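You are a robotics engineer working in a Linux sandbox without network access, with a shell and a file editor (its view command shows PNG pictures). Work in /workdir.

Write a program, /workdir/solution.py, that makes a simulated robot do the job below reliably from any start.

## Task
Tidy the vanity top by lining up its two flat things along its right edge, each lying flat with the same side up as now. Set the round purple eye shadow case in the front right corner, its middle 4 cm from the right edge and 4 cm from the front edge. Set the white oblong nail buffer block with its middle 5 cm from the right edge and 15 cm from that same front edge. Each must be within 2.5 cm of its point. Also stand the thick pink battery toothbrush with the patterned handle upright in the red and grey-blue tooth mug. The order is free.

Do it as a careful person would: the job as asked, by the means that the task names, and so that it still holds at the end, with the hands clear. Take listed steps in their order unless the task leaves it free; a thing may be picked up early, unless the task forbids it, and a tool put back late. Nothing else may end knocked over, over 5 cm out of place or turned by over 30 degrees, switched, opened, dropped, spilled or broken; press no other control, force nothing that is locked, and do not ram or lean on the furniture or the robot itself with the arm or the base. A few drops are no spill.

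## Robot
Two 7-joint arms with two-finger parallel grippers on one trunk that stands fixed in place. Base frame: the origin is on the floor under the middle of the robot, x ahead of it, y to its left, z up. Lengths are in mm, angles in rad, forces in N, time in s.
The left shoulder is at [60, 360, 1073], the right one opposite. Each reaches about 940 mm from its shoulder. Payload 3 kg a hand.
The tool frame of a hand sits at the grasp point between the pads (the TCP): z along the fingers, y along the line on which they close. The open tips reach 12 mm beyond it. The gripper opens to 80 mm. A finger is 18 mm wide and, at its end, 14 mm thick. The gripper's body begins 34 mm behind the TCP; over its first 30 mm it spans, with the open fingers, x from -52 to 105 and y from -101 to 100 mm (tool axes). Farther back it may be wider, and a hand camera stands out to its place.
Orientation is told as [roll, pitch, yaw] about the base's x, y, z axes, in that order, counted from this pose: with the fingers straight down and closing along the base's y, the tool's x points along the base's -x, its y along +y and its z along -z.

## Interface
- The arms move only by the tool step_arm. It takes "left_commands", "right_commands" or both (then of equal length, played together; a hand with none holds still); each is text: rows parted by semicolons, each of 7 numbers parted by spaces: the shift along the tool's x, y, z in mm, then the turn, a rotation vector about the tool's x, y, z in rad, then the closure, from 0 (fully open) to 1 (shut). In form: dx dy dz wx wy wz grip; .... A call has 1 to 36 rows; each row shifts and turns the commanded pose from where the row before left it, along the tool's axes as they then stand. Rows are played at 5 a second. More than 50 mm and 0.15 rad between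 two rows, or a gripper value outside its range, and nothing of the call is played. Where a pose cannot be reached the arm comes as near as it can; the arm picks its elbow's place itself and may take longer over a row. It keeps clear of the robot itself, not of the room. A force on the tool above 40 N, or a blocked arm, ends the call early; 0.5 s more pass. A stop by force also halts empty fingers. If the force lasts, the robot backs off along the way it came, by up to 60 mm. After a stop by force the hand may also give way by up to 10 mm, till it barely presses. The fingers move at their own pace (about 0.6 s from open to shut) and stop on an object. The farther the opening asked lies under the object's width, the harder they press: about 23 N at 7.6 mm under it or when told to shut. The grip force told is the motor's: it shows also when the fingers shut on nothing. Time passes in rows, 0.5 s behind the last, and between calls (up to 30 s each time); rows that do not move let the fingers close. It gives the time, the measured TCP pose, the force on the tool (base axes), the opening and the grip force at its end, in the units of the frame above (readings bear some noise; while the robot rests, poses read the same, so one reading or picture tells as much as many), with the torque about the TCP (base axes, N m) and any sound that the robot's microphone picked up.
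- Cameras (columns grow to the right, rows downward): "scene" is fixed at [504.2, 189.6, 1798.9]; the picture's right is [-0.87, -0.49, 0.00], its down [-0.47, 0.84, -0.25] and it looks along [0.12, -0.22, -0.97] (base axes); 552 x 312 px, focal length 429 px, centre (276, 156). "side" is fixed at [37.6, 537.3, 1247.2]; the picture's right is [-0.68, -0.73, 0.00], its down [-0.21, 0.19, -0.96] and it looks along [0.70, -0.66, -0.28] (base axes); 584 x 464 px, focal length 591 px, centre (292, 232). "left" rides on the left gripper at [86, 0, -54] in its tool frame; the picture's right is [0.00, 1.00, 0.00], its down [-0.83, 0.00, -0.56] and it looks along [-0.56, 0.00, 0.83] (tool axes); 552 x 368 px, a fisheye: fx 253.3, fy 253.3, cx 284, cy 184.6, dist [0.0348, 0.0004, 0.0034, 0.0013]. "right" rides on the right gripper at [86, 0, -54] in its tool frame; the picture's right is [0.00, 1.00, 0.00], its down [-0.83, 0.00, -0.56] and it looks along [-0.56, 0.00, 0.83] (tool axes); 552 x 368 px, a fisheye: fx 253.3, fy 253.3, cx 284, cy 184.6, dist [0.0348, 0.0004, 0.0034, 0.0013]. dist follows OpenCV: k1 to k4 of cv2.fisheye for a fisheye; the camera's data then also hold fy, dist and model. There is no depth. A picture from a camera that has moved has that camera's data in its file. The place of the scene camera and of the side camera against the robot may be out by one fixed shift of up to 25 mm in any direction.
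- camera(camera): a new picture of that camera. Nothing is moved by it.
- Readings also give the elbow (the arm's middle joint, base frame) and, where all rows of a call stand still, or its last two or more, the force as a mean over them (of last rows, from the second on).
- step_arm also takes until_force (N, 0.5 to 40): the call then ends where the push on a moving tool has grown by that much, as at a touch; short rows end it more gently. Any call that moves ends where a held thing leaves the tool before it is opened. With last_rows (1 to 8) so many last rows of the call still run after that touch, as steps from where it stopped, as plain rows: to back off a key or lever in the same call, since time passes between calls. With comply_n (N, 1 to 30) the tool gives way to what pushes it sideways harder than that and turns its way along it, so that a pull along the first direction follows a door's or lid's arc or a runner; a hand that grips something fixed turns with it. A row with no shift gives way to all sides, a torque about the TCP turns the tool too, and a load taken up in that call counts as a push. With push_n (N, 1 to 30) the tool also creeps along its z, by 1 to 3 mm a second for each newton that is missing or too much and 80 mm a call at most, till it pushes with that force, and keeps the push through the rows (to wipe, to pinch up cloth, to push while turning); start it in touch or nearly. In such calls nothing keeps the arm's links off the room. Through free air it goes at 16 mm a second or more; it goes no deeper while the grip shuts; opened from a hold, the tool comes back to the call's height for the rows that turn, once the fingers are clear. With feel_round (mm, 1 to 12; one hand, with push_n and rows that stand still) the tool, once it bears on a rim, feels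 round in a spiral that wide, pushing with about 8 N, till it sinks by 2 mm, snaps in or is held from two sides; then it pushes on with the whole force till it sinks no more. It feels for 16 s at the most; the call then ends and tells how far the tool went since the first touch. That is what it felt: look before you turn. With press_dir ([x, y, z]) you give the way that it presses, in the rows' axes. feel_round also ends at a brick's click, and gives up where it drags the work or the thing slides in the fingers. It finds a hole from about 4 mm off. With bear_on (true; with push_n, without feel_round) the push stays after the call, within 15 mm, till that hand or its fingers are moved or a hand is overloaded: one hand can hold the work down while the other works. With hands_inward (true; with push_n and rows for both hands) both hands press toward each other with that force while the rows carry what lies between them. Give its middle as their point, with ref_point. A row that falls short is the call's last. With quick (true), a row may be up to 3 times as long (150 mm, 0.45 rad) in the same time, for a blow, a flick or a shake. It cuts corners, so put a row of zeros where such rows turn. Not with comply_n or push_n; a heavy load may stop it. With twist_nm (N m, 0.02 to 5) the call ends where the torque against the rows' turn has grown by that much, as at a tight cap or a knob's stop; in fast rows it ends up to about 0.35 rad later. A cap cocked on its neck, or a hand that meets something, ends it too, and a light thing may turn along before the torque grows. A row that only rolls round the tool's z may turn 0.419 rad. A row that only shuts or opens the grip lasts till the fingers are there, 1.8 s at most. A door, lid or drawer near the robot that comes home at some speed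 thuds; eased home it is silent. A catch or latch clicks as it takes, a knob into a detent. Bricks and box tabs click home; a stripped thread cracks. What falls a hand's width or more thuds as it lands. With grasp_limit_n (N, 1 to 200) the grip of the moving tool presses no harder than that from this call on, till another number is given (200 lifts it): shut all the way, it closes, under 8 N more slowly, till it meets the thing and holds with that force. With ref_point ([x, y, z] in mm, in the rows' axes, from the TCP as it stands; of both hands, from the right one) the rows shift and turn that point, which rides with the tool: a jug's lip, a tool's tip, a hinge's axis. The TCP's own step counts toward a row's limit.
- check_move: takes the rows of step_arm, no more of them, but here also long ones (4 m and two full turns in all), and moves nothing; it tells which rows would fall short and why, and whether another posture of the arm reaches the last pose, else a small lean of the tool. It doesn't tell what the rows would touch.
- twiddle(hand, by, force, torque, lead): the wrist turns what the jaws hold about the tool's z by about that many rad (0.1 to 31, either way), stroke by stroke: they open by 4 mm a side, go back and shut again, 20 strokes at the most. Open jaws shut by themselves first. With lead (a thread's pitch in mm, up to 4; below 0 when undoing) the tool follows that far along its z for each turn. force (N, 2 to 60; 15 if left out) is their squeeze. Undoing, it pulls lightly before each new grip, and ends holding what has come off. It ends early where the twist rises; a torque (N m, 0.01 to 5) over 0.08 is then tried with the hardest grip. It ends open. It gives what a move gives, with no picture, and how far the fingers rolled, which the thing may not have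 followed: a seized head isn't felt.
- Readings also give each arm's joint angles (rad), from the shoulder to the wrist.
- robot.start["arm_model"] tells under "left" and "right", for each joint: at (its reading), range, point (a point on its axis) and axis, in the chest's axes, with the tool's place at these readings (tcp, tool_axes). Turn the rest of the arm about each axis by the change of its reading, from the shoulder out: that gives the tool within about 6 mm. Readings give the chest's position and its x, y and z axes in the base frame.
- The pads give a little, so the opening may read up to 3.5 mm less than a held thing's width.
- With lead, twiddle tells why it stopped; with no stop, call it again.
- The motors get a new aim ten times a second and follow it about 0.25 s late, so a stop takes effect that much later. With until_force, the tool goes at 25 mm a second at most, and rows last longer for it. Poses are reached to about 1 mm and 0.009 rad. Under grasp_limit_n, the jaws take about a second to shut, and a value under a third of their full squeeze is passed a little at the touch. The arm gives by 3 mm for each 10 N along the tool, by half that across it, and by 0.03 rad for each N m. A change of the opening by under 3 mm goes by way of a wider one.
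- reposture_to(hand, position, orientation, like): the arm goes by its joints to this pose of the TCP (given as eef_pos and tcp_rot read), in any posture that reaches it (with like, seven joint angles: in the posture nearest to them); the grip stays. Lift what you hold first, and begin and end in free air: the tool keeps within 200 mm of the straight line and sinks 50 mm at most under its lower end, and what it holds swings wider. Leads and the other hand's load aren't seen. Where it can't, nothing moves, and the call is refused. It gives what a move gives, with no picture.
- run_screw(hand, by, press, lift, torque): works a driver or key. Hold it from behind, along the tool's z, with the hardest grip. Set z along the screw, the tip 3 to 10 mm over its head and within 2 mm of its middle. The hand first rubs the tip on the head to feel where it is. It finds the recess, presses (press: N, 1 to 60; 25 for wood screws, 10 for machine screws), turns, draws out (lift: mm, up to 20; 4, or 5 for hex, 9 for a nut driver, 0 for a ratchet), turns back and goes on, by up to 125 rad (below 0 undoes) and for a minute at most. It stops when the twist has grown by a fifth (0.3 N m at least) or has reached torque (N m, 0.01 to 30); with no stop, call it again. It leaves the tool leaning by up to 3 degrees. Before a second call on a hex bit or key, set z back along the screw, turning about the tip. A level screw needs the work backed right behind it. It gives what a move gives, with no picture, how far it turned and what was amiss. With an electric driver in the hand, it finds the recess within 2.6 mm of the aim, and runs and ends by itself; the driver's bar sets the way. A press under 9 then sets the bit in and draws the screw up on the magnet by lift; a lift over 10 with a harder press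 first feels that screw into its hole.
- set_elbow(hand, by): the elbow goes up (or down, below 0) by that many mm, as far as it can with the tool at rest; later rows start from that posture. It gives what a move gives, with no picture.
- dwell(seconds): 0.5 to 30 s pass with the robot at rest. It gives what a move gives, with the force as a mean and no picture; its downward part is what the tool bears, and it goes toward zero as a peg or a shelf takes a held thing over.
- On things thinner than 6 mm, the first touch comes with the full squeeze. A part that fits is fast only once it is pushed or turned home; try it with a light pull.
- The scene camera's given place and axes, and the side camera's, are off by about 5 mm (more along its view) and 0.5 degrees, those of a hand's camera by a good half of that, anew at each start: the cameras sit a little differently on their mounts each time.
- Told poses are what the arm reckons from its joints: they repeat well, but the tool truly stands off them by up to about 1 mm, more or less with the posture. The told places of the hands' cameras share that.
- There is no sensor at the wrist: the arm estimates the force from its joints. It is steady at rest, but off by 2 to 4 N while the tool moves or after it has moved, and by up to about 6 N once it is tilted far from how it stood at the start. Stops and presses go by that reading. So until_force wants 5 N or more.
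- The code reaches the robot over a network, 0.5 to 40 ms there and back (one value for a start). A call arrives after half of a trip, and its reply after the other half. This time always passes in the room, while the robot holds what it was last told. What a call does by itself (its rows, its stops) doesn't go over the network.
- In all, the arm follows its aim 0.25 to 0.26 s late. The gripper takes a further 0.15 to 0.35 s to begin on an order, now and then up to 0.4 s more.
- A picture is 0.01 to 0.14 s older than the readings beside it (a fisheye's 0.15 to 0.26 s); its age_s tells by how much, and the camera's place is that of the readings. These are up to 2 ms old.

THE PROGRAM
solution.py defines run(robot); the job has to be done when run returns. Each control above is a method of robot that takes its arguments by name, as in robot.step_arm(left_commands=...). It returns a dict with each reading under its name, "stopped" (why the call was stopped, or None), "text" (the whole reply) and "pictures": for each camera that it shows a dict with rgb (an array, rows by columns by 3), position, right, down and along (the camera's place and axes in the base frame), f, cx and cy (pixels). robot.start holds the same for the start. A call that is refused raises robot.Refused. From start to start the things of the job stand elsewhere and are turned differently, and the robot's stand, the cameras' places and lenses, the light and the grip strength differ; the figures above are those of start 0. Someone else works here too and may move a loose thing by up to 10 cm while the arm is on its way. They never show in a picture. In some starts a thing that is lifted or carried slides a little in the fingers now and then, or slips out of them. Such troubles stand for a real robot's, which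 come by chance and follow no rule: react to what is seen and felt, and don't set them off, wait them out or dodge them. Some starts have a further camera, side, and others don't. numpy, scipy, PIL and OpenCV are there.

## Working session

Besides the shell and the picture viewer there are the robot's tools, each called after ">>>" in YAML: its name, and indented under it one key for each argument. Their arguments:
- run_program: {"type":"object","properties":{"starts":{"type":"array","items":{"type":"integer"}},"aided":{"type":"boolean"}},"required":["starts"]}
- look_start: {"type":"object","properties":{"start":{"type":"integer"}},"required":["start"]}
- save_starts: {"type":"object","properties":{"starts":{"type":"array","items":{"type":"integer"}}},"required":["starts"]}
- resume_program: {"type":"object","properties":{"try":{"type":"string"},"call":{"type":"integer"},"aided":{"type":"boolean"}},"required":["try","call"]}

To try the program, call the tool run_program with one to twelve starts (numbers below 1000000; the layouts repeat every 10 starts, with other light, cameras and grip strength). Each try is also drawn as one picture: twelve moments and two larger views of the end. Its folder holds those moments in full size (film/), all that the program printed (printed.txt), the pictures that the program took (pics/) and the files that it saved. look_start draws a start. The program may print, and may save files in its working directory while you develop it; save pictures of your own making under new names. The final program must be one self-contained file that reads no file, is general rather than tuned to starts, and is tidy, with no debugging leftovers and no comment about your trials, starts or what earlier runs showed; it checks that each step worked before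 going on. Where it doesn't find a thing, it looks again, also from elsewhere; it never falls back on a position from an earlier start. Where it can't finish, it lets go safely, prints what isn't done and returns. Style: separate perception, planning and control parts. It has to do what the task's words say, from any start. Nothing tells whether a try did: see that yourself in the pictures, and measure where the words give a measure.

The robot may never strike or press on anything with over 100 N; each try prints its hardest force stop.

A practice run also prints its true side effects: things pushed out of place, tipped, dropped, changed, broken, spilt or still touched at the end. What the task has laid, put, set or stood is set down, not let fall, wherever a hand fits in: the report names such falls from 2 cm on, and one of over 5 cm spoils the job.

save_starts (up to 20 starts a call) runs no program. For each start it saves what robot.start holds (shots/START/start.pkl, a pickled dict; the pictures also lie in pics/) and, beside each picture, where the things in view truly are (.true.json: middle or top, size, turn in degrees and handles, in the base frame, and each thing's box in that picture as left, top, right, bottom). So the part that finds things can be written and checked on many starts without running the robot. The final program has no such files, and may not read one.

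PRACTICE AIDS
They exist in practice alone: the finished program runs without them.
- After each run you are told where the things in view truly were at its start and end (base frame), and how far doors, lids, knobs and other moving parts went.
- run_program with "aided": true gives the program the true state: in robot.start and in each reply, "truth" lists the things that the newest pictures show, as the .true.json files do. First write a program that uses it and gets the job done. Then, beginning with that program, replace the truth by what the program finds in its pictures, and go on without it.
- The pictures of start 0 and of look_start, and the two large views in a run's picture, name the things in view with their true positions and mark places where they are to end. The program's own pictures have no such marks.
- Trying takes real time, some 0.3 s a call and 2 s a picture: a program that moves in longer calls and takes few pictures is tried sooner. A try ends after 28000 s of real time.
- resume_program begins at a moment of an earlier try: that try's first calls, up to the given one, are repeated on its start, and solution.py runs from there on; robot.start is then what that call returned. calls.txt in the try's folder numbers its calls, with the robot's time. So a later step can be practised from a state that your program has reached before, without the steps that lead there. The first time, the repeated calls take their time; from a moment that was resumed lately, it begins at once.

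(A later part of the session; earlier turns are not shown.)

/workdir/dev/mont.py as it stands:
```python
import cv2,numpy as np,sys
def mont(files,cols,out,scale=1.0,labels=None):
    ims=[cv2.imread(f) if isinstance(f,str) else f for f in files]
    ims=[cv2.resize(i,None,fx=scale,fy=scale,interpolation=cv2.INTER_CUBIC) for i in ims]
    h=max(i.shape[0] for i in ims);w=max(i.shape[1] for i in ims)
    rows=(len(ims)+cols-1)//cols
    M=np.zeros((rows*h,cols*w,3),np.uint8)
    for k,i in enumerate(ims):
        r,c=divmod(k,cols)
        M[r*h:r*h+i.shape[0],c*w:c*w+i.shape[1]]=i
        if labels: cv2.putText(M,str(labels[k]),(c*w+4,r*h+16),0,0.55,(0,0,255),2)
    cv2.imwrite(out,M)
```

```bash
cd /workdir; cat src/b_perception.py
```

```text
# =============================================================================
# Perception
# =============================================================================

# Hue (degrees in the plane of log red/green and log blue/green), its spread, strength.
COLOURS = {"purple": (57, 17, 0.40), "pink": (27, 13, 0.48), "pale pink": (44, 28, 0.15),
           "red": (-2, 14, 0.36), "grey-blue": (132, 30, 0.11), "green": (-152, 30, 0.28)}


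def camera_pose(picture):
    return Pose(picture["position"], np.array([picture[k] for k in ("right", "down", "along")]).T)


class View:
    """A picture, the pose of its camera, and the maps in which outlines are looked for."""

    def __init__(self, picture):
        self.pose = camera_pose(picture)
        self.focal = np.array([picture["f"], picture.get("fy", picture["f"])])
        self.centre = np.array([picture["cx"], picture["cy"]])
        self.fisheye = picture["dist"] if picture.get("model") == "fisheye" else None
        rgb = np.asarray(picture["rgb"], np.float32)
        self.log = np.log(cv2.GaussianBlur(rgb, (0, 0), 0.7) + 6.0)
        self.hidden = np.zeros(rgb.shape[:2], bool)
        if self.fisheye is not None:
            black = ndimage.binary_opening(rgb.max(-1) < 6, iterations=2)
            self.hidden = ndimage.binary_dilation(black, iterations=5)
        self._maps = {}

    def seen_from(self, frame):
        """The same view with its camera placed in another frame."""
        view = copy.copy(self)
        view.pose = frame.inverse() @ self.pose
        return view

    def hide(self, hulls):
        """Leaves out what lies behind these convex sets of points."""
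        mask = np.zeros(self.hidden.shape, np.uint8)
        for points in hulls:
            cv2.fillConvexPoly(mask, cv2.convexHull(self.pixels(points).astype(np.int32)), 1)
        self.hidden = self.hidden | ndimage.binary_dilation(mask, iterations=3)
        self._maps = {}

    def pixels(self, points):
        q = self.pose.local(points)
        off_axis = np.hypot(q[..., 0], q[..., 1]) + 1e-9
        angle = np.minimum(np.arctan2(off_axis, q[..., 2]), 1.5)
        if self.fisheye is None:
            bent = np.tan(angle)
        else:
            bent = angle * np.polyval([*self.fisheye[::-1], 1.0], angle ** 2)
        return q[..., :2] * (bent / off_axis)[..., None] * self.focal + self.centre

    def _map(self, kind):
        light = self.log.mean(-1)
        if kind in ("light", "dark"):
            return light if kind == "light" else -light
        chroma = self.log[..., ::2] - self.log[..., 1:2]
        chroma = chroma - np.median(chroma[(light > np.log(50)) & ~self.hidden], axis=0)
        hue, spread, strength = COLOURS[kind]
        off_hue = wrap(np.arctan2(chroma[..., 1], chroma[..., 0]) - deg(hue)) / deg(spread)
        return np.exp(-0.5 * off_hue ** 4) * np.minimum(norm(chroma) / strength, 1.0)

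    def sample(self, kind, points):
        """Brightness, or a colour's share, at a table of points; NaN where they are hidden."""
        if kind not in self._maps:
            self._maps[kind] = np.where(self.hidden, np.nan, self._map(kind)).astype(np.float32)
        pixels = self.pixels(points).astype(np.float32)
        return cv2.remap(self._maps[kind], pixels, None, cv2.INTER_LINEAR, borderValue=np.nan)


# ---- outlines: where a thing's edges lie, and what is greater on their inner side

Edge = namedtuple("Edge", "kind points outward full")   # full: a contrast that counts in full


def line_edge(kind, start, end, outward, full, count=12):
    return Edge(kind, np.linspace(start, end, count), np.tile(outward, (count, 1)), full)


def flank_edges(kind, eye, heights, radii):
    """The two flanks of a round thing as seen from eye, in the thing's own frame."""
    slopes = np.gradient(radii, heights)
    reach = (radii + slopes * (eye[2] - heights)) / norm(eye[:2])
    shown = np.abs(reach) < 0.95
    edges = []
    for side in (-1, 1) if shown.any() else ():
        radial = heading(np.arctan2(eye[1], eye[0]) + side * np.arccos(reach[shown]))
        points = radial * radii[shown, None] + np.outer(heights[shown], UP)
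        edges.append(Edge(kind, points, unit(radial - np.outer(slopes[shown], UP)), 0.6))
    return edges


def end_edge(kind, eye, height, radius, facing, near_side=None):
    """The part of a round thing's end (facing 1: up, -1: down) that bounds it."""
    angles = deg(np.arange(0, 360, 10.0))
    radial = heading(angles)
    points = radial * radius + UP * height
    near = np.sum((eye - points) * radial, -1) > 0
    if near_side is None:
        near_side = (eye[2] - height) * facing < 0
    outward = unit(np.cross(heading(angles + np.pi / 2), eye - points))
    outward *= np.sign(np.sum(outward * (UP * facing if near_side else radial), -1))[:, None]
    keep = near == near_side
    return [Edge(kind, points[keep], outward[keep], 0.6)] if keep.any() else []


def case_outline(eye):
    return (end_edge("purple", eye, CASE_HEIGHT - 1.5, CASE_RADIUS, 1)
            + end_edge("purple", eye, 1.5, CASE_RADIUS, -1))


def buffer_outline(eye):
    """The top face, which is brighter than the sides and the shade around them."""
    x, y, z = BUFFER_SIZE / (2, 2, 1)
    return [edge for side in (-1, 1) for edge in (
        line_edge("light", (4 - x, side * y, z), (x - 4, side * y, z), (0, side, 0), 0.05, 24),
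        line_edge("light", (side * x, 3 - y, z), (side * x, y - 3, z), (side, 0, 0), 0.05))]


def mug_outline(eye):
    def flanks(kind, low, high):
        heights = np.linspace(low, high, 12)
        return flank_edges(kind, eye, heights, mug_radius(heights))

    return (flanks("red", 8, 48) + flanks("grey-blue", 82, 122)
            + end_edge("red", eye, 1.0, MUG_FOOT_RADIUS, -1)
            + end_edge("grey-blue", eye, MUG_HEIGHT, MUG_RIM_RADIUS, 1))


def brush_outline(eye, colour="pink"):
    """The plain upper part, down to where the handle's pattern begins."""
    heights = np.r_[np.linspace(PATTERN_HEIGHT + 3, 118, 16), np.linspace(122, 160, 8)]
    return (flank_edges(colour, eye, heights, brush_radius(heights))
            + end_edge(colour, eye, PATTERN_HEIGHT, brush_radius(PATTERN_HEIGHT), -1, True))


def pad_outline(gap):
    """Edges of the two dark finger pads, in the tool's frame."""
    edges = []
    for side in (-1, 1):
        inner, outer = side * gap / 2, side * (gap / 2 + PAD_THICKNESS)
        edges += [line_edge("dark", (9, inner + side, PAD_TIP), (9, outer - side, PAD_TIP), UP, 0.4),
                  line_edge("dark", (9, outer, -6), (9, outer, PAD_TIP - 2), (0, side, 0), 0.4),
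                  line_edge("dark", (-8, inner, -7), (-8, inner, 7), (0, -side, 0), 0.4)]
    return edges


def front_edge():
    """Points along the front of the vanity top, which bulges around the basin."""
    y, x = np.array(FRONT_EDGE, float).T
    y, x = np.r_[y, 2 * BASIN_MIDDLE[1] - y[-2::-1]], np.r_[x, x[-2::-1]]
    along = np.arange(10.0, y[-1], 8.0)
    return np.c_[PchipInterpolator(y, x)(along), along, np.zeros_like(along)]


def vanity_outline(eye=None, left_limit=330.0):
    points = front_edge()
    outward = unit(np.cross(UP, np.gradient(points, axis=0)))
    keep = points[:, 1] < left_limit
    return [Edge("light", points[keep], outward[keep], 0.15),
            line_edge("light", (10, 0, 0), (250, 0, 0), (0, -1, 0), 0.15, 30)]


# ---- fitting outlines to pictures

Match = namedtuple("Match", "pose score seen")   # seen: the share of the outline that is in view
SHIFT, SLIDE, SLIDE_AND_TURN = np.eye(6)[:3], np.eye(6)[:2], np.eye(6)[[0, 1, 5]]


def edge_support(view, edge, places, axes, width):
    """For each pose, how well the view shows each point of the edge; NaN if it is hidden."""
    points = np.einsum("nij,mj->nmi", axes, edge.points) + places[:, None]
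    outward = np.einsum("nij,mj->nmi", axes, edge.outward)
    pixel = norm(points - view.pose.p) / view.focal[0]
    offset = outward * np.maximum(1.7 * pixel, width)[..., None]
    contrast = view.sample(edge.kind, points - offset) - view.sample(edge.kind, points + offset)
    return np.tanh(contrast / edge.full)


def shown_mean(values):
    return np.nansum(values) / max(np.isfinite(values).sum(), 1)


def all_round(side_scores):
    """A joint score that is high only if every side of an outline is there."""
    return np.prod(np.maximum(side_scores, 0) + 0.03, axis=0) ** (1 / len(side_scores))


def fit(views, outline, pose, freedom, span, lever=60.0):
    """Moves a pose by up to about span so that the outline meets the pictures' edges.

    Each row of freedom is one way to move, in the pose's own axes: a shift, and
    a turn that is measured at the distance lever."""
    reach = (-2, -1, 0, 1, 2) if len(freedom) < 4 else (-1, 0, 1)
    grid = np.array(sorted(itertools.product(reach, repeat=len(freedom)), key=norm)) @ freedom
    step = span / 4
    while step > 0.1:
        places = pose.place(grid[:, :3] * step)
        axes = pose.R @ turn(grid[:, 3:] * step / lever)
        support = np.hstack([edge_support(view, edge, places, axes, max(0.7 * step, 1.3)) for view in views
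                             for edge in outline(pose.local(view.pose.p))])
        best = np.argmax(np.nansum(support, axis=1))
        pose = Pose(places[best], axes[best])
        step *= 0.5 if len(freedom) < 4 else 0.75
    return Match(pose, shown_mean(support[best]), np.isfinite(support[best]).mean())


def weight(match):
    return match.score * np.sqrt(match.seen)


# ---- the hands' cameras

def box_corners(low, high):
    return np.array(list(itertools.product(*zip(low, high))), float)


def hand_hulls(gap):
    """Convex pieces of the hand that its own camera sees, in the tool's frame."""
    fingers = [(box_corners(part[:3], part[3:6]) + (0, gap / 2, 0)) * (1, side, 1)
               for part in FINGER_BOXES for side in (-1, 1)]
    return fingers + [box_corners((-21, y, -50), (21, y + 20, -34)) for y in range(-100, 100, 20)]


class HandCamera:
    """A hand's camera.  Its true seat follows from where it sees the open finger pads."""

    def __init__(self, picture, hand):
        self.told = self.seat = hand.inverse() @ camera_pose(picture)
        self.pad_matches = []

    def _calibrate(self, view, gap):
        starts = [Pose(self.told.R[:, 2] * by) for by in (-6, 0, 6)]
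        self.pad_matches.append(max((fit([view], lambda eye: pad_outline(gap), start, SHIFT, 5.0)
                                     for start in starts), key=weight))
        bar = max(0.6, max(match.score for match in self.pad_matches) - 0.08)
        shifts = [match.pose.p for match in self.pad_matches if match.score >= bar]
        if shifts:
            self.seat = self.told.shifted(-np.median(shifts, axis=0))

    def view(self, picture, hand, gap):
        """The picture as a view in the frame in which the hand's pose is given."""
        view = View(picture)
        if gap > 78.0 and len(self.pad_matches) < 6:
            view.pose = self.told
            self._calibrate(view, gap)
        view.pose = self.seat
        view.hide(hand_hulls(gap))
        return view.seen_from(hand.inverse())


# ---- searching the top

def level_grid(x_range, y_range, z, cell):
    x, y = np.meshgrid(np.arange(*x_range, cell), np.arange(*y_range, cell), indexing="ij")
    return np.stack([x, y, np.full_like(x, z)], -1)


def brightening(views, grid, full):
    """In which direction the views get sharply brighter at each point of a level grid."""
    field = np.zeros(grid.shape[:2] + (2,), np.float32)
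    for view in views:
        light = view.sample("light", grid)
        slope = np.stack(np.gradient(cv2.GaussianBlur(light, (3, 3), 0.7)), -1)
        field += np.nan_to_num(slope / (norm(slope)[..., None] + full))
    return field / len(views)


def edge_response(field, cell, edge, yaw):
    """How well the field shows a level edge, bright inside, for each place of its origin."""
    axes = turn(UP * yaw)
    cells = np.rint(edge.points @ axes.T / cell).astype(int)[:, :2]
    low, high = np.minimum(cells.min(0), 0), np.maximum(cells.max(0), 0)
    kernel = np.zeros((*(high - low + 1), 2), np.float32)
    np.add.at(kernel, tuple((cells - low).T), -(edge.outward @ axes.T)[:, :2] / len(cells))
    return sum(cv2.filter2D(field[..., k], -1, kernel[..., k], anchor=(-int(low[1]), -int(low[0])),
                            borderType=cv2.BORDER_CONSTANT) for k in (0, 1))


def level_candidates(field, grid, edges, yaws, count, apart):
    """The poses at which a level outline meets the field best."""
    cell = grid[1, 0, 0] - grid[0, 0, 0]
    scores = [all_round([edge_response(field, cell, edge, yaw) for edge in edges]) for yaw in yaws]
    turned = np.argmax(scores, axis=0)
    return [level_pose(*grid[at][:2], yaws[turned[at]], grid[at][2] - edges[0].points[0, 2])
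            for at in peaks(np.max(scores, axis=0), count, int(apart / cell))]


def peaks(scores, count, apart):
    """The places of a table's highest local maxima."""
    tops = np.argwhere(scores == ndimage.maximum_filter(scores, 2 * apart + 1))
    return [tuple(at) for at in tops[np.argsort(-scores[tuple(tops.T)])[:count]]]


def find_vanity(hand_views, fixed_views):
    """The vanity's frame in the frame of the views, or None if it is not clearly seen."""
    grid = level_grid((0, 1200), (-900, 1100), TOP_HEIGHT, 8.0)
    field = brightening(hand_views + fixed_views, grid, 0.04)
    starts = level_candidates(field, grid, vanity_outline(left_limit=1010.0),
                              deg(np.arange(-90, 90, 2.5)), 5, 60.0)
    matches = sorted((fit(hand_views, vanity_outline, start, SLIDE_AND_TURN, 20.0, 200.0)
                      for start in starts), key=weight, reverse=True)
    best = matches[0]
    rivals = [weight(match) for match in matches if match.pose.distance_to(best.pose) > 30.0]
    print("vanity", best.score, best.seen, weight(best), rivals)  # DEV
    return best.pose if best.score > 0.55 and weight(best) > 1.2 * max(rivals, default=0) else None


def vanity_correction(views):
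    """The vanity's true frame within the frame that these close views are given in."""
    match = fit(views, vanity_outline, Pose([0, 0, 0]), SLIDE_AND_TURN, 16.0, 200.0)
    return match.pose if match.score > 0.5 else Pose([0, 0, 0])


# ---- the things

# marks: the colours that are met on the way to points on a thing's axis, by height.
Looks = namedtuple("Looks", "outline freedom marks least_score")
LOOKS = {
    "buffer": Looks(buffer_outline, SLIDE_AND_TURN, None, 0.45),
    "case": Looks(case_outline, SLIDE, [("purple", 12)], 0.4),
    "mug": Looks(mug_outline, SLIDE,
                 [("red", 8), ("red", 22), ("grey-blue", 90), ("grey-blue", 115)], 0.35),
    "brush": Looks(brush_outline, SLIDE, [("pale pink", 20), ("pale pink", 45), ("pink", 80),
                                          ("pink", 95), ("pink", 110), ("pink", 135)], 0.45),
    "green brush": Looks(lambda eye: brush_outline(eye, "green"), SLIDE,
                         [("green", 80), ("green", 95), ("green", 110)], 0.45),
}
SEARCH_AREA = (-60.0, MIRROR_X - 6), (-40.0, 400.0)


def candidates(views, name):
    """Rough poses at which a thing may lie or stand on the top."""
    if LOOKS[name].marks is None:
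        grid = level_grid(*SEARCH_AREA, BUFFER_SIZE[2], 1.5)
        return level_candidates(brightening(views, grid, 0.015), grid, buffer_outline(None),
                                deg(np.arange(0, 180, 4.0)), 5, 12.0)
    grid = level_grid(*SEARCH_AREA, 0.0, 3.0)
    share = sum(np.nan_to_num(view.sample(kind, grid + UP * z))
                for kind, z in LOOKS[name].marks for view in views)
    return [Pose(grid[at]) for at in peaks(ndimage.gaussian_filter(share, 2.5), 3, 4)]


def refit(views, name, pose, span=10.0):
    match = fit(views, LOOKS[name].outline, pose, LOOKS[name].freedom, span)
    if name != "buffer":
        return match
    # Corners of the top and of shadows have two or three of the buffer's sides.
    sides = [shown_mean(np.hstack([edge_support(view, edge, match.pose.p[None], match.pose.R[None], 1.3)
                                   for view in views])) for edge in buffer_outline(None)]
    return match._replace(score=all_round(sides))


def sound(name, match):
    return match.score > LOOKS[name].least_score and match.seen > 0.3


def find(views, name):
    """The pose of a thing anywhere on the top, or None."""
    matches = [refit(views, name, start, 16.0) for start in candidates(views, name)]
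    best = max(matches, key=weight)
    print("  find", name, best.pose.p[:2].round(1), np.round([best.score, best.seen], 2))  # DEV
    return best.pose if sound(name, best) else None


def follow(views, name, pose):
    """The finer pose of a thing if the newest view still shows it there, else None."""
    newest = refit(views[-1:], name, pose)
    print("  follow", name, (newest.pose.p - pose.p)[:2].round(1), np.round([newest.score, newest.seen], 2))  # DEV
    if not sound(name, newest) or newest.pose.distance_to(pose) > 9.0:
        return None
    return refit(views, name, newest.pose).pose if len(views) > 1 else newest.pose


def brush_in_mug(views, mug):
    """Whether at least two views show the pink neck rising from the mug at one place."""
    grid = level_grid((-30, 31), (-30, 31), 0.0, 1.5) + mug.p
    pink = [np.mean([np.nan_to_num(view.sample("pink", grid + UP * z)) for z in (134, 144, 154)], 0)
            for view in views]
    print("  in mug", np.sort(pink, axis=0)[-2].max())  # DEV
    return np.sort(pink, axis=0)[-2].max() > 0.4


def held_brush(view, hand, held):
    """The brush's pose in the hand: it may have slid along itself or swung about the pads."""
    freedom = np.array([[0, 0, 1, 0, 0, 0], [-1, 0, 0, 0, 1, 0], [0, 1, 0, 1, 0, 0]], float)
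    match = fit([view.seen_from(hand)], brush_outline, held, freedom, 24.0, NECK_HEIGHT)
    print("  held", match.pose.place(UP * 89).round(1), np.round([match.score, match.seen], 2))  # DEV
    return match.pose if sound("brush", match) else None


def brush_hulls(pose):
    """Convex pieces of the brush at this pose."""
    rings = [heading(deg(np.arange(0, 360, 30.0))) * (radius + 2) + UP * z for z, radius in BRUSH_PROFILE]
    return [pose.place(np.vstack(pair)) for pair in zip(rings, rings[1:])]
```

```bash
cd /workdir; cat src/c_plan.py; cat src/d_control.py
```

```text
# =============================================================================
# Planning
# =============================================================================

def chain(a, b, radius, spacing=6.0):
    """Spheres (x, y, z, radius) along a line."""
    points = np.linspace(a, b, int(norm(np.subtract(b, a)) / spacing) + 2)
    return np.c_[points, np.full(len(points), radius)]


def hoop(middle, radii, z, radius, count):
    """Spheres along a level ellipse."""
    points = middle + heading(np.arange(count) * 2 * np.pi / count)[:, :2] * radii
    return np.c_[points, np.full((count, 2), (z, radius))]


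def vanity_fixtures():
    """What stands on and beside the vanity and has to be kept clear of."""
    holder = np.array([279.0, 96.0])
    parts = [hoop(BASIN_MIDDLE, BASIN_RADII - inset, 0, 18, 160) for inset in (19, 38)]
    parts += [hoop(holder, 55, z, 6, 40) for z in (8, 30, 55, 80, 100)]
    # The toothbrushes in the holder lean outward, the tubes stand between them.
    for x, y, lean in ((230, 85, -165), (229, 102, 175), (234, 119, 153), (238, 68, -141),
                       (251, 57, -122), (300, 138, 60), (316, 72, -33)):
        middle = np.array([x, y, 108])
        parts.append(chain(middle, middle + 19 * heading(deg(lean)) + 96 * UP, 7))
    parts += [chain((243, 133, z), (285, 121, z), 5) for z in (120, 145, 169)]
    parts += [chain((306, 127, z), (310, 80, z), 5) for z in (150, 175, 202)]
    # The tap, and the bottles on the trolley to the right.
    parts += [chain((335, 508, 20), (335, 508, 110), 32), chain((335, 508, 70), (205, 508, 70), 22),
              chain((335, 508, 105), (240, 508, 130), 20)]
    parts += [chain((x, -220, 0), (x, -220, 180), 45, 30) for x in (150, 200, 250, 300)]
    return np.vstack(parts)


def brush_spheres():
    heights = np.arange(13.0, 168.0, 5.0)
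    shaft = np.c_[np.outer(heights, UP), brush_radius(heights)]
    head = chain((-3, 0, BRUSH_HEAD_HEIGHT), (3, 0, BRUSH_HEAD_HEIGHT), BRUSH_HEAD_RADIUS + 0.5)
    return np.vstack([shaft, head])


FIXTURES = vanity_fixtures()
SPHERES = {
    "case": hoop(0, CASE_RADIUS - 8, 8, 8, 16),
    "buffer": np.vstack([chain((-36, y, 8), (36, y, 8), 8) for y in (-5.5, 5.5)]),
    "mug": np.vstack([hoop(0, mug_radius(z) - 1.5, z, 1.5, 32)
                      for z in np.linspace(10, MUG_HEIGHT - 1.5, 15)]),
    "brush": brush_spheres(),
    "green brush": brush_spheres(),
}

FINGER_WEIGHT = 2.5   # fingers are placed more exactly than the hand's far ends


def placed(spheres, pose):
    return np.c_[pose.place(spheres[:, :3]), spheres[:, 3]]


def hand_boxes(gap):
    """Middles, half sizes and roundings of the hand's boxes, and a weight for each."""
    boxes = np.vstack([HAND_BOXES, FINGER_BOXES, FINGER_BOXES])
    middles, halves = (boxes[:, 3:6] + boxes[:, :3]) / 2, (boxes[:, 3:6] - boxes[:, :3]) / 2
    middles[len(HAND_BOXES):, 1] += gap / 2
    middles[-len(FINGER_BOXES):, 1] *= -1
    weights = np.where(np.arange(len(boxes)) < len(HAND_BOXES), 1.0, FINGER_WEIGHT)
    return middles, halves, boxes[:, 6], weights


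class Room:
    """Tells how clear the hand stays of the fixtures and of the things as last seen."""

    WIDE = 40.0

    def __init__(self, things, without=None):
        self.spheres = np.vstack([FIXTURES] + [placed(SPHERES[name], pose) for name, pose
                                               in things.items() if name != without])

    def _near(self, point, distance):
        return self.spheres[norm(self.spheres[:, :3] - point) - self.spheres[:, 3] < distance]

    def hand_clearance(self, poses, gap):
        middles, halves, rounding, weights = hand_boxes(gap)
        least = self.WIDE
        for pose in poses:
            spheres = self._near(pose.backed(110).p, 200)
            outside = np.abs(pose.local(spheres[:, :3])[:, None] - middles) - halves
            free = norm(np.maximum(outside, 0)) + np.minimum(outside.max(-1), 0) - spheres[:, 3:]
            centres, reach = pose.place(middles), halves @ np.abs(pose.R).T
            to_mirror = MIRROR_X + 3 - centres[:, 0] - reach[:, 0]
            to_top = np.where(weights == 1, centres[:, 2] - reach[:, 2], np.inf)
            free = np.minimum(free.min(0, initial=np.inf), np.minimum(to_mirror, to_top))
            least = min(least, ((free - rounding) * weights).min())
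        return least

    def load_clearance(self, name, poses):
        """The same for a carried thing at these poses of its own."""
        least = self.WIDE
        for pose in poses:
            own = placed(SPHERES[name], pose)
            spheres = self._near(own[:, :3].mean(0), 130)
            free = norm(own[:, None, :3] - spheres[:, :3]) - own[:, 3:] - spheres[:, 3]
            least = min(least, free.min(initial=np.inf), (MIRROR_X - own[:, 0] - own[:, 3]).min())
        return least

    def path_clearance(self, path, gap):
        return self.hand_clearance(path[:1] + path_steps(path, 15.0, 0.15), gap)


def easy_yaw(shoulder, point):
    """The hand's yaw at this point with the wrist in the middle of its range."""
    return np.arctan2(point[1] - shoulder[1], point[0] - shoulder[0])


def twist(shoulder, pose):
    return wrap(hand_yaw(pose) - easy_yaw(shoulder, pose.p))


def untwisted(shoulder, path):
    """The path with half turns split, so that they go the way that the wrist allows."""
    result = path[:1]
    for a, b in zip(path, path[1:]):
        if abs(twist(shoulder, a) - twist(shoulder, b)) > deg(150):
            middle = (a.p + b.p) / 2
            result.append(Pose(middle, hand_axes(easy_yaw(shoulder, middle))))
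        result.append(b)
    return result


def free_routes(room, shoulder, start, goal, gap):
    """Ways for the empty hand that keep clear, the shortest first."""
    def drawn(pose, front, height):
        return Pose([min(pose.p[0], front), pose.p[1], max(pose.p[2], height)], pose.R)

    enough = min(20.0, room.hand_clearance([start, goal], gap) - 2.0)
    for front, height in ((np.inf, 0), (np.inf, 110), (120, 110), (50, 110), (np.inf, 290),
                          (200, 290), (50, 290)):
        path = [start, drawn(start, front, height), drawn(goal, front, height), goal]
        if height == 0:
            path = [start, goal]
        path = untwisted(shoulder, path)
        if room.path_clearance(path, gap) >= enough:
            yield path[1:]


def parking_place(side, point):
    """The nearest place at which this hand is out of the other one's way."""
    x, y, z = point
    y = max(y, 520.0) if side == "left" else min(y, -200.0)
    return np.array([min(x, 0.0), y, max(z, 370.0)])


# ---- flat things ------------------------------------------------------------

Transfer = namedtuple("Transfer", "gap pick carry place")
WIDTHS = {"case": 2 * CASE_RADIUS, "buffer": BUFFER_SIZE[1], "brush": 7.0}
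HOVER = 75.0
MAX_TWIST = deg(105)


def tip_depth(tilt):
    """How far the fingertips reach under the TCP."""
    return 11.3 * np.cos(tilt) + 9.0 * np.sin(tilt)


def flat_grips(name, at):
    """Hand poses that grip a flat thing low down, each with its opening and a cost."""
    if name == "case":
        ways = [(yaw, 0.0) for yaw in deg(np.arange(0, 360, 15))]
    else:
        ways = itertools.product((at.yaw, at.yaw + np.pi), (0.0, -16.0, 16.0, -28.0, 28.0))
    for (yaw, along), tilt, play in itertools.product(ways, deg([0, 12, 24]), (20.0, 12.0)):
        point = at.place([along, 0, 0]) + UP * (tip_depth(tilt) + 1.5)
        cost = 12 * tilt + abs(along) / 3 + (20 - play) / 2
        yield Pose(point, hand_axes(yaw, tilt)), WIDTHS[name] + play, cost


def flat_goals(name, at, point):
    """Poses for the thing at this point, each with a cost; the buffer goes along the edge."""
    if name == "case":
        return [(level_pose(*point[:2], at.yaw + deg(by)), 0.0) for by in range(0, 360, 30)]
    return [(level_pose(*point[:2], deg(yaw)), 20 * abs(np.sin(deg(yaw))))
            for yaw in range(0, 360, 30)]


def carry_path(room, name, at, pick, place):
    """The lowest way from pick to place on which hand and thing keep clear, or None."""
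    held = pick.inverse() @ at
    for lift, front in itertools.product((12.0, 26.0), (np.inf, 90.0, 55.0)):
        up, over = pick.shifted(UP * lift), place.shifted(UP * lift)
        vias = [Pose([front, *pose.p[1:]], pose.R) for pose in (up, over) if pose.p[0] > front]
        path = [up, *vias, over]
        poses = path_steps(path, 12.0, 0.15)
        ends = room.load_clearance(name, [at, place @ held])
        if (room.hand_clearance(poses, WIDTHS[name]) > 7.0
                and room.load_clearance(name, [pose @ held for pose in poses]) > min(7.0, ends)):
            return path
    return None


def flat_transfers(things, name, point, shoulder):
    """Ways to move a flat thing to a point, the best first."""
    room, at = Room(things, without=name), things[name]

    def rated(pose, gap):
        if abs(twist(shoulder, pose)) > MAX_TWIST:
            return np.inf
        free = room.path_clearance([pose, pose.backed(HOVER)], gap)
        return np.inf if free < 6.0 else max(0.0, 22.0 - free) + 1.5 * twist(shoulder, pose) ** 2

    grips = [(cost + rated(pick, gap), pick, gap) for pick, gap, cost in flat_grips(name, at)]
    goals = [(goal, cost) for goal, cost in flat_goals(name, at, point)
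             if room.load_clearance(name, [goal]) > 4.0]
    options = []
    for cost, pick, gap in sorted(grips, key=lambda grip: grip[0])[:24]:
        for goal, goal_cost in goals if np.isfinite(cost) else ():
            place = goal @ at.inverse() @ pick
            if pick.angle_to(place) < deg(150):
                total = cost + goal_cost + pick.angle_to(place) + rated(place, WIDTHS[name] + 14)
                options.append((total, gap, pick, place))
    for total, gap, pick, place in sorted(options, key=lambda option: option[0]):
        carry = carry_path(room, name, at, pick, place) if np.isfinite(total) else None
        if carry:
            yield Transfer(gap, pick, carry, place)


# ---- the toothbrush ---------------------------------------------------------

NECK_GAP, RELEASE_GAP = 16.0, 28.0
APPROACH, LIFT = 100.0, 150.0


def neck_grips(things, shoulder):
    """Hand poses that take the standing brush by its neck, the best first."""
    room, neck = Room(things, without="brush"), things["brush"].place(UP * NECK_HEIGHT)
    options = []
    for tilt, yaw in itertools.product(deg([42, 48, 54]), deg(np.arange(-60, 41, 4))):
        pick = Pose(neck, hand_axes(yaw, tilt)).backed(1.5)
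        free = min(room.path_clearance([pick, pick.backed(APPROACH)], NECK_GAP),
                   room.path_clearance([pick, pick.shifted(UP * 60)], WIDTHS["brush"]))
        if free > 4.0:
            cost = -min(free, 16.0) + 10 * abs(tilt - deg(54)) + 2 * twist(shoulder, pick) ** 2
            options.append((cost, pick))
    return [pick for _, pick in sorted(options, key=lambda option: option[0])]


def lift_off_direction(things):
    """The level direction that leads the brush away from the mirror and its neighbours."""
    foot = things["brush"].p
    pushes = [(foot - things[name].p) * 20 / norm(foot - things[name].p) ** 2
              for name in ("mug", "green brush") if name in things]
    return unit(sum(pushes, np.array([-1.0, 0.0, 0.0])))


def mug_lookout(mug, pick):
    """A pose at carrying height from which the mug is seen past the held brush."""
    return Pose(mug.p + (-115, 70, pick.p[2] + LIFT), turn(UP * (deg(-12) - hand_yaw(pick))) @ pick.R)


def hand_for_brush(held, foot, axis, yaw):
    """The hand pose, at about this yaw, that gives the held brush this foot and axis."""
    plumb = axes_along(held.R[:, 2]).T
    plumb = turn(UP * (yaw - hand_yaw(Pose([0, 0, 0], plumb)))) @ plumb
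    axes = axes_along(axis) @ plumb
    return Pose(foot - axes @ held.p, axes)


def insertion(mug, held, yaw, lean, toward):
    """Hand poses that enter the mug plumb and set the brush on its floor, leaning."""
    path = []
    for height, share in ((MUG_HEIGHT + 22, 0.0), (MUG_HEIGHT - 25, 0.0), (50.0, 0.8), (MUG_FLOOR, 1.0)):
        way, angle = heading(toward), share * lean
        foot = mug.p + UP * (height + 13 * np.sin(angle)) + way * share * (4 - 55 * lean)
        axis = UP * np.cos(angle) + way * np.sin(angle)
        path.append(hand_for_brush(held, foot, axis, yaw * (0.6 + 0.4 * share)))
    return path


def insertions(things, held, shoulder):
    """Ways to put the held brush into the mug, the best first."""
    room, options = Room(things, without="brush"), []
    for yaw, lean, toward in itertools.product(deg(np.arange(-47, 41, 3)), deg([0, 4, 7, 9, 11]),
                                               deg(np.arange(75, 226, 15))):
        if lean == 0 and toward != np.pi:
            continue
        path = insertion(things["mug"], held, yaw, lean, toward)
        free = room.hand_clearance(path[-1:], RELEASE_GAP)
        if free > 2.0:
            options.append((25 * lean + twist(shoulder, path[-1]) ** 2, free, path))
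    options.sort(key=lambda option: option[0] - min(option[1], 16.0))
    rated = []
    for cost, free, path in options[:40]:
        free = min(free, room.path_clearance(path, WIDTHS["brush"]),
                   room.path_clearance([path[-1], path[-1].backed(APPROACH)], RELEASE_GAP))
        if free > 2.0:
            rated.append((cost - min(free, 16.0), path))
    return [path for _, path in sorted(rated, key=lambda option: option[0])]


# =============================================================================
# Control
# =============================================================================

class Setback(Exception):
    """A step did not work; the job looks again and takes it anew."""


class Arm:
    """One arm, moved through poses that are given in the frame self.frame."""

    MAX_ROWS, STILL_ROWS, MAX_GAP = 36, 2, 80.0
    FAST, CARRY, SLOW = (40.0, 0.12), (16.0, 0.08), (4.0, 0.03)  # mm and rad a row

    def __init__(self, robot, side):
        self.robot, self.side = robot, side
        self.frame = Pose([0, 0, 0])
        self.reading = robot.start
        self.aim = self._measured()
        self.closure = 0.0
        self.camera = HandCamera(robot.start["pictures"][side], self.aim)
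        chest = Pose(robot.start["chest position"], np.array(robot.start["chest axes"]).T)
        self._shoulder = chest.place(robot.start["arm_model"][side]["point"][0])

    def _measured(self):
        angles = self.reading[self.side + "_tcp_rot"]
        return Pose(self.reading[self.side + "_eef_pos"],
                    Rotation.from_euler("xyz", angles).as_matrix() @ FINGERS_DOWN)

    @property
    def pose(self):
        return self.frame.inverse() @ self._measured()

    @property
    def shoulder(self):
        return self.frame.local(self._shoulder)

    @property
    def gap(self):
        return self.reading[self.side + "_finger_gap"]

    def _commands(self, poses):
        rows = []
        for a, b in zip([self.aim] + poses, poses):
            spin = Rotation.from_matrix(a.R.T @ b.R).as_rotvec()
            rows.append(" ".join(f"{v:.5f}" for v in (*a.local(b.p), *spin, self.closure)))
        return {self.side + "_commands": "; ".join(rows)}

    def _play(self, poses, **options):
        """Plays a row for each pose, then rests; tells whether the call ran to its end."""
        rows = self._commands(poses + poses[-1:] * self.STILL_ROWS)
        self.reading = self.robot.step_arm(**rows, **options)
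        now = self._measured()
        on_aim = now.distance_to(poses[-1]) < 1.5 and now.angle_to(poses[-1]) < 0.015
        self.aim = poses[-1] if on_aim and not self.reading["stopped"] else now
        return not self.reading["stopped"]

    def reaches(self, path):
        """Whether the arm can follow these poses from where it is."""
        try:
            reply = self.robot.check_move(**self._commands([self.frame @ pose for pose in path]))
        except self.robot.Refused:
            return False
        return "every row is in reach" in reply["text"]

    def try_move(self, path, pace=FAST, slack=6.0, **options):
        """Follows the poses; tells whether the last one was reached."""
        poses = path_steps([self.aim] + [self.frame @ pose for pose in path], *pace)
        rows = self.MAX_ROWS - self.STILL_ROWS
        for first in range(0, len(poses), rows):
            if not self._play(poses[first:first + rows], **options):
                return False
        return self.pose.distance_to(path[-1]) < slack and self.pose.angle_to(path[-1]) < slack / 80

    def move(self, path, pace=FAST, slack=6.0):
        if not self.try_move(path, pace, slack):
            raise Setback(f"the {self.side} hand stopped short ({self.reading['stopped']})")

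    def feel(self, path):
        """Follows the poses slowly up to the first touch; tells whether there was none."""
        return self.try_move(path, self.SLOW, until_force=6)

    def set_gap(self, gap):
        closure = 1 - gap / self.MAX_GAP
        if closure != self.closure:
            self.closure = closure
            self._play([self.aim])

    def holds(self, width):
        """Whether the shut fingers stand as far apart as a thing of this width asks."""
        return self.closure == 1 and abs(self.gap - width) < 4.5

    def look(self):
        """A view from this hand's camera."""
        picture = self.robot.camera(camera=self.side)["pictures"][self.side]
        return self.camera.view(picture, self.pose, self.gap)
```

```bash
cd /workdir; cat src/e_job.py; cat dev/logwrap.py; cat dev/lib.py
```

```text
# =============================================================================
# The job
# =============================================================================

ROUNDS = 7
TOLERANCE = 12.0
# Places from which the top is looked at: TCP, yaw and tilt.  The second set is for a second look.
SURVEYS = (
    (((0, 130, 290), 0, 0), ((40, 40, 170), 10, 0), ((60, 210, 170), -20, 0), ((130, 240, 240), -15, 25)),
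    (((110, 90, 290), 0, -10), ((20, 150, 150), 25, 0), ((110, 290, 190), -50, 0), ((150, 330, 240), -35, 25)),
)
BRUSH_LOOKOUTS = (((130, 170, 230), 10, 25), ((170, 320, 200), -30, 35))


def lookout(point, yaw, tilt):
    return Pose(point, hand_axes(deg(yaw), deg(tilt)))


class Job:
    def __init__(self, robot):
        self.robot = robot
        self.arms = [Arm(robot, side) for side in ("left", "right")]
        self.things = {}          # poses of what lies or stands on the top, as last seen
        self.brush_done = False

    # ---- moving about

    def travel(self, arm, goal, gap):
        """Takes the empty hand to a pose by a free way, with this opening."""
        room = Room(self.things)
        for path in free_routes(room, arm.shoulder, arm.pose, goal, max(gap, arm.gap)):
            if arm.reaches(path):
                arm.closure = 1 - gap / arm.MAX_GAP
                return arm.move(path, slack=15.0)
        raise Setback(f"the {arm.side} hand has no free way")

    def make_way_for(self, arm):
        for other in self.arms:
            spot = parking_place(other.side, other.pose.p)
            if other is not arm and norm(spot - other.pose.p) > 20.0:
                self.travel(other, Pose(spot, hand_axes(easy_yaw(other.shoulder, spot))), arm.MAX_GAP)

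    def arms_for(self, *points):
        """The arms, the one with the shorter reach to these points first."""
        return sorted(self.arms, key=lambda arm: max(norm((arm.shoulder - p)[:2]) for p in points))

    # ---- looking

    def find_vanity(self):
        """Draws the hands back, finds the vanity and from then on works in its frame."""
        views = [arm.camera.view(self.robot.start["pictures"][arm.side], arm.pose, arm.gap)
                 for arm in self.arms]
        for yaw, tilt in ((0, 0), (30, 0), (-30, 0), (0, -15)):
            for arm in self.arms:
                x, y, z = arm.pose.p
                arm.try_move([lookout((min(x, 330.0), y, z), yaw, tilt)])
                views.append(arm.look())
            scene = View(self.robot.camera(camera="scene")["pictures"]["scene"])
            frame = find_vanity(views, [scene])
            if frame:
                for arm in self.arms:
                    arm.frame = frame
                return True
        return False

    def views_from(self, arm, lookouts):
        views = []
        for place in lookouts:
            try:
                self.travel(arm, lookout(*place), arm.MAX_GAP)
                views.append(arm.look())
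            except Setback as setback:
                print("Skipping a look:", setback)
        return views

    def survey(self):
        """Finds all things anew; where one is missing, looks once more from elsewhere."""
        arm = self.arms_for(np.array([150.0, 120.0, 0.0]))[0]
        self.make_way_for(arm)
        views = []
        for lookouts in SURVEYS:
            views += self.views_from(arm, lookouts)
            if len(views) < 2:
                continue
            correction = vanity_correction(views)
            views = [view.seen_from(correction) for view in views]
            for each in self.arms:
                each.frame = each.frame @ correction
            print("frame", arm.frame.p.round(1), np.degrees(arm.frame.yaw).round(2))  # DEV
            self.take_stock(views)
            if self.things.keys() >= {"buffer", "case", "mug"} and ("brush" in self.things or self.brush_done):
                return

    def take_stock(self, views, names=tuple(LOOKS)):
        for name in names:
            self.things[name] = find(views, name)
        self.things = {name: pose for name, pose in self.things.items() if pose}
        self.brush_done = "mug" in self.things and brush_in_mug(views, self.things["mug"])
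        if self.brush_done:
            self.things["brush"] = self.things["mug"]

    def still_there(self, name, views):
        """Whether the newest view shows the thing about where it was; notes its finer pose."""
        pose = follow(views, name, self.things[name])
        if pose:
            self.things[name] = pose
        return bool(pose)

    def in_place(self, name):
        return name in self.things and norm(self.things[name].p - GOALS[name]) < TOLERANCE

    def left_to_do(self):
        return [name for name in GOALS if not self.in_place(name)] + ["brush"] * (not self.brush_done)

    # ---- the flat things

    def transfer_for(self, arm, name, point):
        for plan in itertools.islice(flat_transfers(self.things, name, point, arm.shoulder), 6):
            approach = untwisted(arm.shoulder, [arm.pose, plan.pick.backed(HOVER)])[1:]
            if arm.reaches([*approach, plan.pick, *plan.carry, plan.place]):
                return plan
        return None

    def move_flat(self, name, point):
        """Sets a flat thing down at a point; tells whether there was a way to."""
        for arm in self.arms_for(self.things[name].p, point):
            if next(flat_transfers(self.things, name, point, arm.shoulder), None):
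                self.make_way_for(arm)
                plan = self.transfer_for(arm, name, point)
                if plan:
                    self.carry_flat(arm, name, point, plan)
                    return True
        return False

    def carry_flat(self, arm, name, point, plan):
        planned_at = self.things[name]
        self.travel(arm, plan.pick.backed(HOVER), plan.gap)
        if not self.still_there(name, [arm.look()]):
            raise Setback(f"the {name} is not where it was")
        pick = self.things[name] @ planned_at.inverse() @ plan.pick
        arm.move([pick.backed(24)], arm.CARRY)
        arm.feel([pick])
        try:
            if arm.pose.p[2] > pick.p[2] + 2.5:
                raise Setback(f"a finger met something beside the {name}")
            arm.set_gap(0)
            if not (arm.holds(WIDTHS[name]) and arm.try_move(plan.carry, arm.CARRY)
                    and arm.holds(WIDTHS[name])):
                raise Setback(f"the {name} was not carried to its place")
        finally:
            self.set_down(arm, name, pick.p[2])
        self.things[name] = plan.place @ plan.pick.inverse() @ planned_at
        if not self.still_there(name, [arm.look()]):
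            raise Setback(f"the {name} does not lie where it was set down")

    @staticmethod
    def set_down(arm, name, grip_height):
        """Lowers whatever the hand holds till it lies, lets go and rises."""
        if arm.closure == 1:
            if arm.gap > 3.0:
                arm.feel([arm.pose.shifted(UP * (grip_height - 1.0 - arm.pose.p[2]))])
            arm.set_gap(min(max(arm.gap, WIDTHS[name]) + 14, arm.MAX_GAP))
        arm.move([arm.pose.backed(HOVER)], arm.CARRY, slack=15.0)

    def line_up_flats(self):
        """Brings both to their places; a thing that blocks the other is moved aside first."""
        for _ in range(len(GOALS) + 1):
            waiting = [name for name in GOALS if name in self.things and not self.in_place(name)]
            moves = [(name, GOALS[name]) for name in waiting]
            if len(waiting) > 1:
                moves += itertools.product(waiting, SPARE_PLACES)
            if not any(self.move_flat(name, point) for name, point in moves):
                return

    # ---- the toothbrush

    def stand_brush_in_mug(self):
        arm = self.arms[0]    # the toothbrush holder leaves room only for a hand from the left
        self.make_way_for(arm)
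        views = self.views_from(arm, BRUSH_LOOKOUTS)
        if len(views) < 2:
            raise Setback("the brush and the mug could not be looked at")
        self.take_stock(views, ("mug", "brush", "green brush"))
        if self.brush_done:
            return
        if not self.things.keys() >= {"mug", "brush"}:
            raise Setback("the brush or the mug is not where it was")
        pick = self.grip_neck(arm, views)
        try:
            self.carry_brush(arm, pick, views)
        except Setback:
            self.put_back(arm, pick)
            raise
        self.release_brush(arm)

    def neck_grip_for(self, arm):
        for pick in neck_grips(self.things, arm.shoulder)[:12]:
            if arm.reaches([pick.backed(APPROACH), pick, pick.shifted(UP * LIFT)]):
                return pick
        raise Setback("there is no free grip on the brush")

    def grip_neck(self, arm, views):
        """Closes in on the brush's neck, looking twice on the way, and grips it."""
        pick = self.neck_grip_for(arm)
        grip = self.things["brush"].inverse() @ pick
        self.travel(arm, pick.backed(APPROACH), NECK_GAP)
        for distance in (APPROACH, 32.0):
            if distance < APPROACH:
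                arm.move([pick.backed(distance)], arm.CARRY)
            views.append(arm.look())
            if not (self.still_there("brush", views) and self.still_there("mug", views)):
                self.back_off(arm)
                raise Setback("the brush or the mug is not where it was")
            pick = self.things["brush"] @ grip
        if arm.feel([pick.backed(24), pick]):
            arm.set_gap(0)
            if arm.holds(WIDTHS["brush"]):
                return pick
        self.release_brush(arm)
        raise Setback("the brush's neck was missed")

    def check_load(self, arm, held):
        """A view past the held brush, and the brush's pose in the hand."""
        view = arm.look()
        held = arm.holds(WIDTHS["brush"]) and held_brush(view, arm.pose, held)
        if not held:
            raise Setback("the brush is no longer in the hand")
        view.hide(brush_hulls(arm.pose @ held))
        return view, held

    def insertion_for(self, arm, held):
        for path in insertions(self.things, held, arm.shoulder)[:12]:
            if arm.reaches(path):
                return path
        raise Setback("there is no free way into the mug")

    def carry_brush(self, arm, pick, views):
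        """Lifts the brush, and sets it on the floor of the mug."""
        held = pick.inverse() @ level_pose(*self.things["brush"].p[:2], hand_yaw(pick))
        away = lift_off_direction(self.things)
        arm.move([pick.shifted(UP * 4), pick.shifted(12 * away + UP * 14)], arm.SLOW)
        view, held = self.check_load(arm, held)
        arm.move([pick.shifted(24 * away + UP * LIFT)], arm.CARRY)
        arm.move([mug_lookout(self.things["mug"], pick)], arm.CARRY)
        view, held = self.check_load(arm, held)
        if not self.still_there("mug", views + [view]):
            raise Setback("the mug is not where it was")
        path = self.insertion_for(arm, held)
        arm.move(path[:1], arm.CARRY)
        view, held = self.check_load(arm, held)
        if not arm.feel(path[1:3]):
            raise Setback("the brush met something on its way into the mug")
        view = arm.look()
        self.still_there("mug", views + [view])
        arm.feel([path[3], path[3].shifted(-2 * UP)])
        print("down", (arm.pose.p - path[3].p).round(1), np.round(arm.reading["left_joint angles"], 2))  # DEV
        view = arm.look()
        self.still_there("mug", views + [view])

    def put_back(self, arm, pick):
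        """Stands the brush where it was taken from, if it is still held."""
        if arm.holds(WIDTHS["brush"]):
            height = pick.p[2] + LIFT
            above = [pose.shifted(UP * (height - pose.p[2])) for pose in (arm.pose, pick)]
            if arm.pose.distance_to(pick) > 30.0:
                arm.try_move([*above, pick.shifted(UP * 30)], arm.CARRY)
            arm.feel([pick.shifted(UP * 10), pick.shifted(-UP)])
        self.release_brush(arm)

    def release_brush(self, arm):
        arm.set_gap(RELEASE_GAP if arm.closure == 1 else arm.gap)
        self.back_off(arm)

    @staticmethod
    def back_off(arm):
        arm.move([arm.pose.backed(30), arm.pose.backed(APPROACH)], arm.SLOW, slack=20.0)

    # ---- all of it

    def work(self):
        """Works in rounds; each begins with a look at the whole top."""
        for _ in range(ROUNDS):
            try:
                self.survey()
                if not self.left_to_do():
                    return
                self.line_up_flats()
                if not self.brush_done and self.things.keys() >= {"mug", "brush"}:
                    self.stand_brush_in_mug()
            except Setback as setback:
                print("Looking again:", setback)
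        self.survey()


def run(robot):
    job = Job(robot)
    if not job.find_vanity():
        print("Not done: the vanity was not found.")
        return
    try:
        job.work()
    except Setback as setback:
        print("Giving up:", setback)
    missing = job.left_to_do()
    print("Not done: " + ", ".join(missing) if missing else "Done.")


# ---------------- development only: logs every call
import pickle
_run = run
class _Logged:
    def __init__(s, robot):
        s.r = robot; s.start = robot.start; s.Refused = robot.Refused; s.log = [("start", {}, s.keep(robot.start), "")]
    def keep(s, d):
        d = dict(d)
        if d.get("pictures"): d["pictures"] = {k: dict(p, rgb=np.array(p["rgb"])) for k, p in d["pictures"].items()}
        return d
    def __getattr__(s, name):
        def call(**k):
            import traceback
            where = ">".join(f"{f.name}" for f in traceback.extract_stack()[:-1] if f.filename.endswith("solution.py") or f.filename=="<string>")
            r = getattr(s.r, name)(**k); s.log.append((name, k, s.keep(r), where)); return r
        return call
def run(robot):
    np.set_printoptions(legacy="1.25",precision=2,suppress=True); r = _Logged(robot)
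    try: _run(r)
    finally: pickle.dump(r.log, open("calls.pkl", "wb"))
import sys,pickle,glob,os
sys.path.insert(0,'/workdir/dev')
from mont import mont
def build(*parts):
    src=''.join(open('/workdir/src/'+p).read()+'\n' for p in parts)
    open('/tmp/built.py','w').write(src)
    g={};exec(compile(src,'/tmp/built.py','exec'),g);return g
def load(run): return pickle.load(open(f'/workdir/runs/{run}/log.pkl','rb'))
RUNS=['007_start0','008_start1','008_start2','008_start3','008_start4','007_start5','008_start6','007_start7','008_start8','008_start9']
def draw(g,l,v,edges_poses,scale=2):
    import cv2,numpy as np
    im=cv2.resize(l['pic']['rgb'][...,::-1].copy(),None,fx=scale,fy=scale,interpolation=cv2.INTER_CUBIC)
    for edges,pose in edges_poses:
        for e in edges:
            for u in v.pixels(pose.place(e.points)):
                cv2.circle(im,tuple(int(round(c)) for c in ((u+.5)*scale-.5)),1,(0,255,0),-1)
    return im
import numpy as np
def calibrated(g,run):
    """log entries with .view (vanity frame, calibrated, fingers hidden), .T true poses"""
    Pose=g['Pose'];L=load(run)
    cam=Pose([86,0,-54],np.array([[0,1,0],[-.8266,0,-.5628],[-.5628,0,.8266]]).T)
    for l in L:
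        l['raw']=g['View'](l['pic']);l['hand']=l['raw'].pose@cam.inverse()
    off={}
    for side in ('left','right'):
        c=[l for l in L if l['side']==side and l['tag'].startswith(('survey','back','hover','after'))]
        if not c: continue
        gap=max(l['gap'] for l in c);c=[l for l in c if l['gap']>gap-.5][:3]
        vs=[l['raw'].seen_from(l['hand']) for l in c]
        off[side]=max((g['fit'](vs,lambda e:g['pad_outline'](gap),Pose(cam.R[:,2]*d),np.eye(6)[:3],5) for d in(-6,0,6)),key=lambda m:m.score).pose.p
    for l in L:
        v=l['raw'];v.pose=v.pose.shifted(-l['hand'].R@off[l['side']])
        v.hide([l['hand'].place(h) for h in g['hand_hulls'](l['gap'])])
        F=Pose(*l['frame']);l['view']=v.seen_from(F);l['F']=F;l['T']={}
        for t in l['truth']:
            n={'nail buffer':'buffer','eye shadow case':'case','tooth mug':'mug','battery toothbrush':'brush'}.get(t['name'])
            if not n: continue
            c=F.local(t['centre'])
            if n=='brush' and np.linalg.norm(c-[336,237,89])<4: n='green brush'
            l['T'][n]=(c,np.radians(t['yaw'])-F.yaw,t.get('tilt'))
    return L
```

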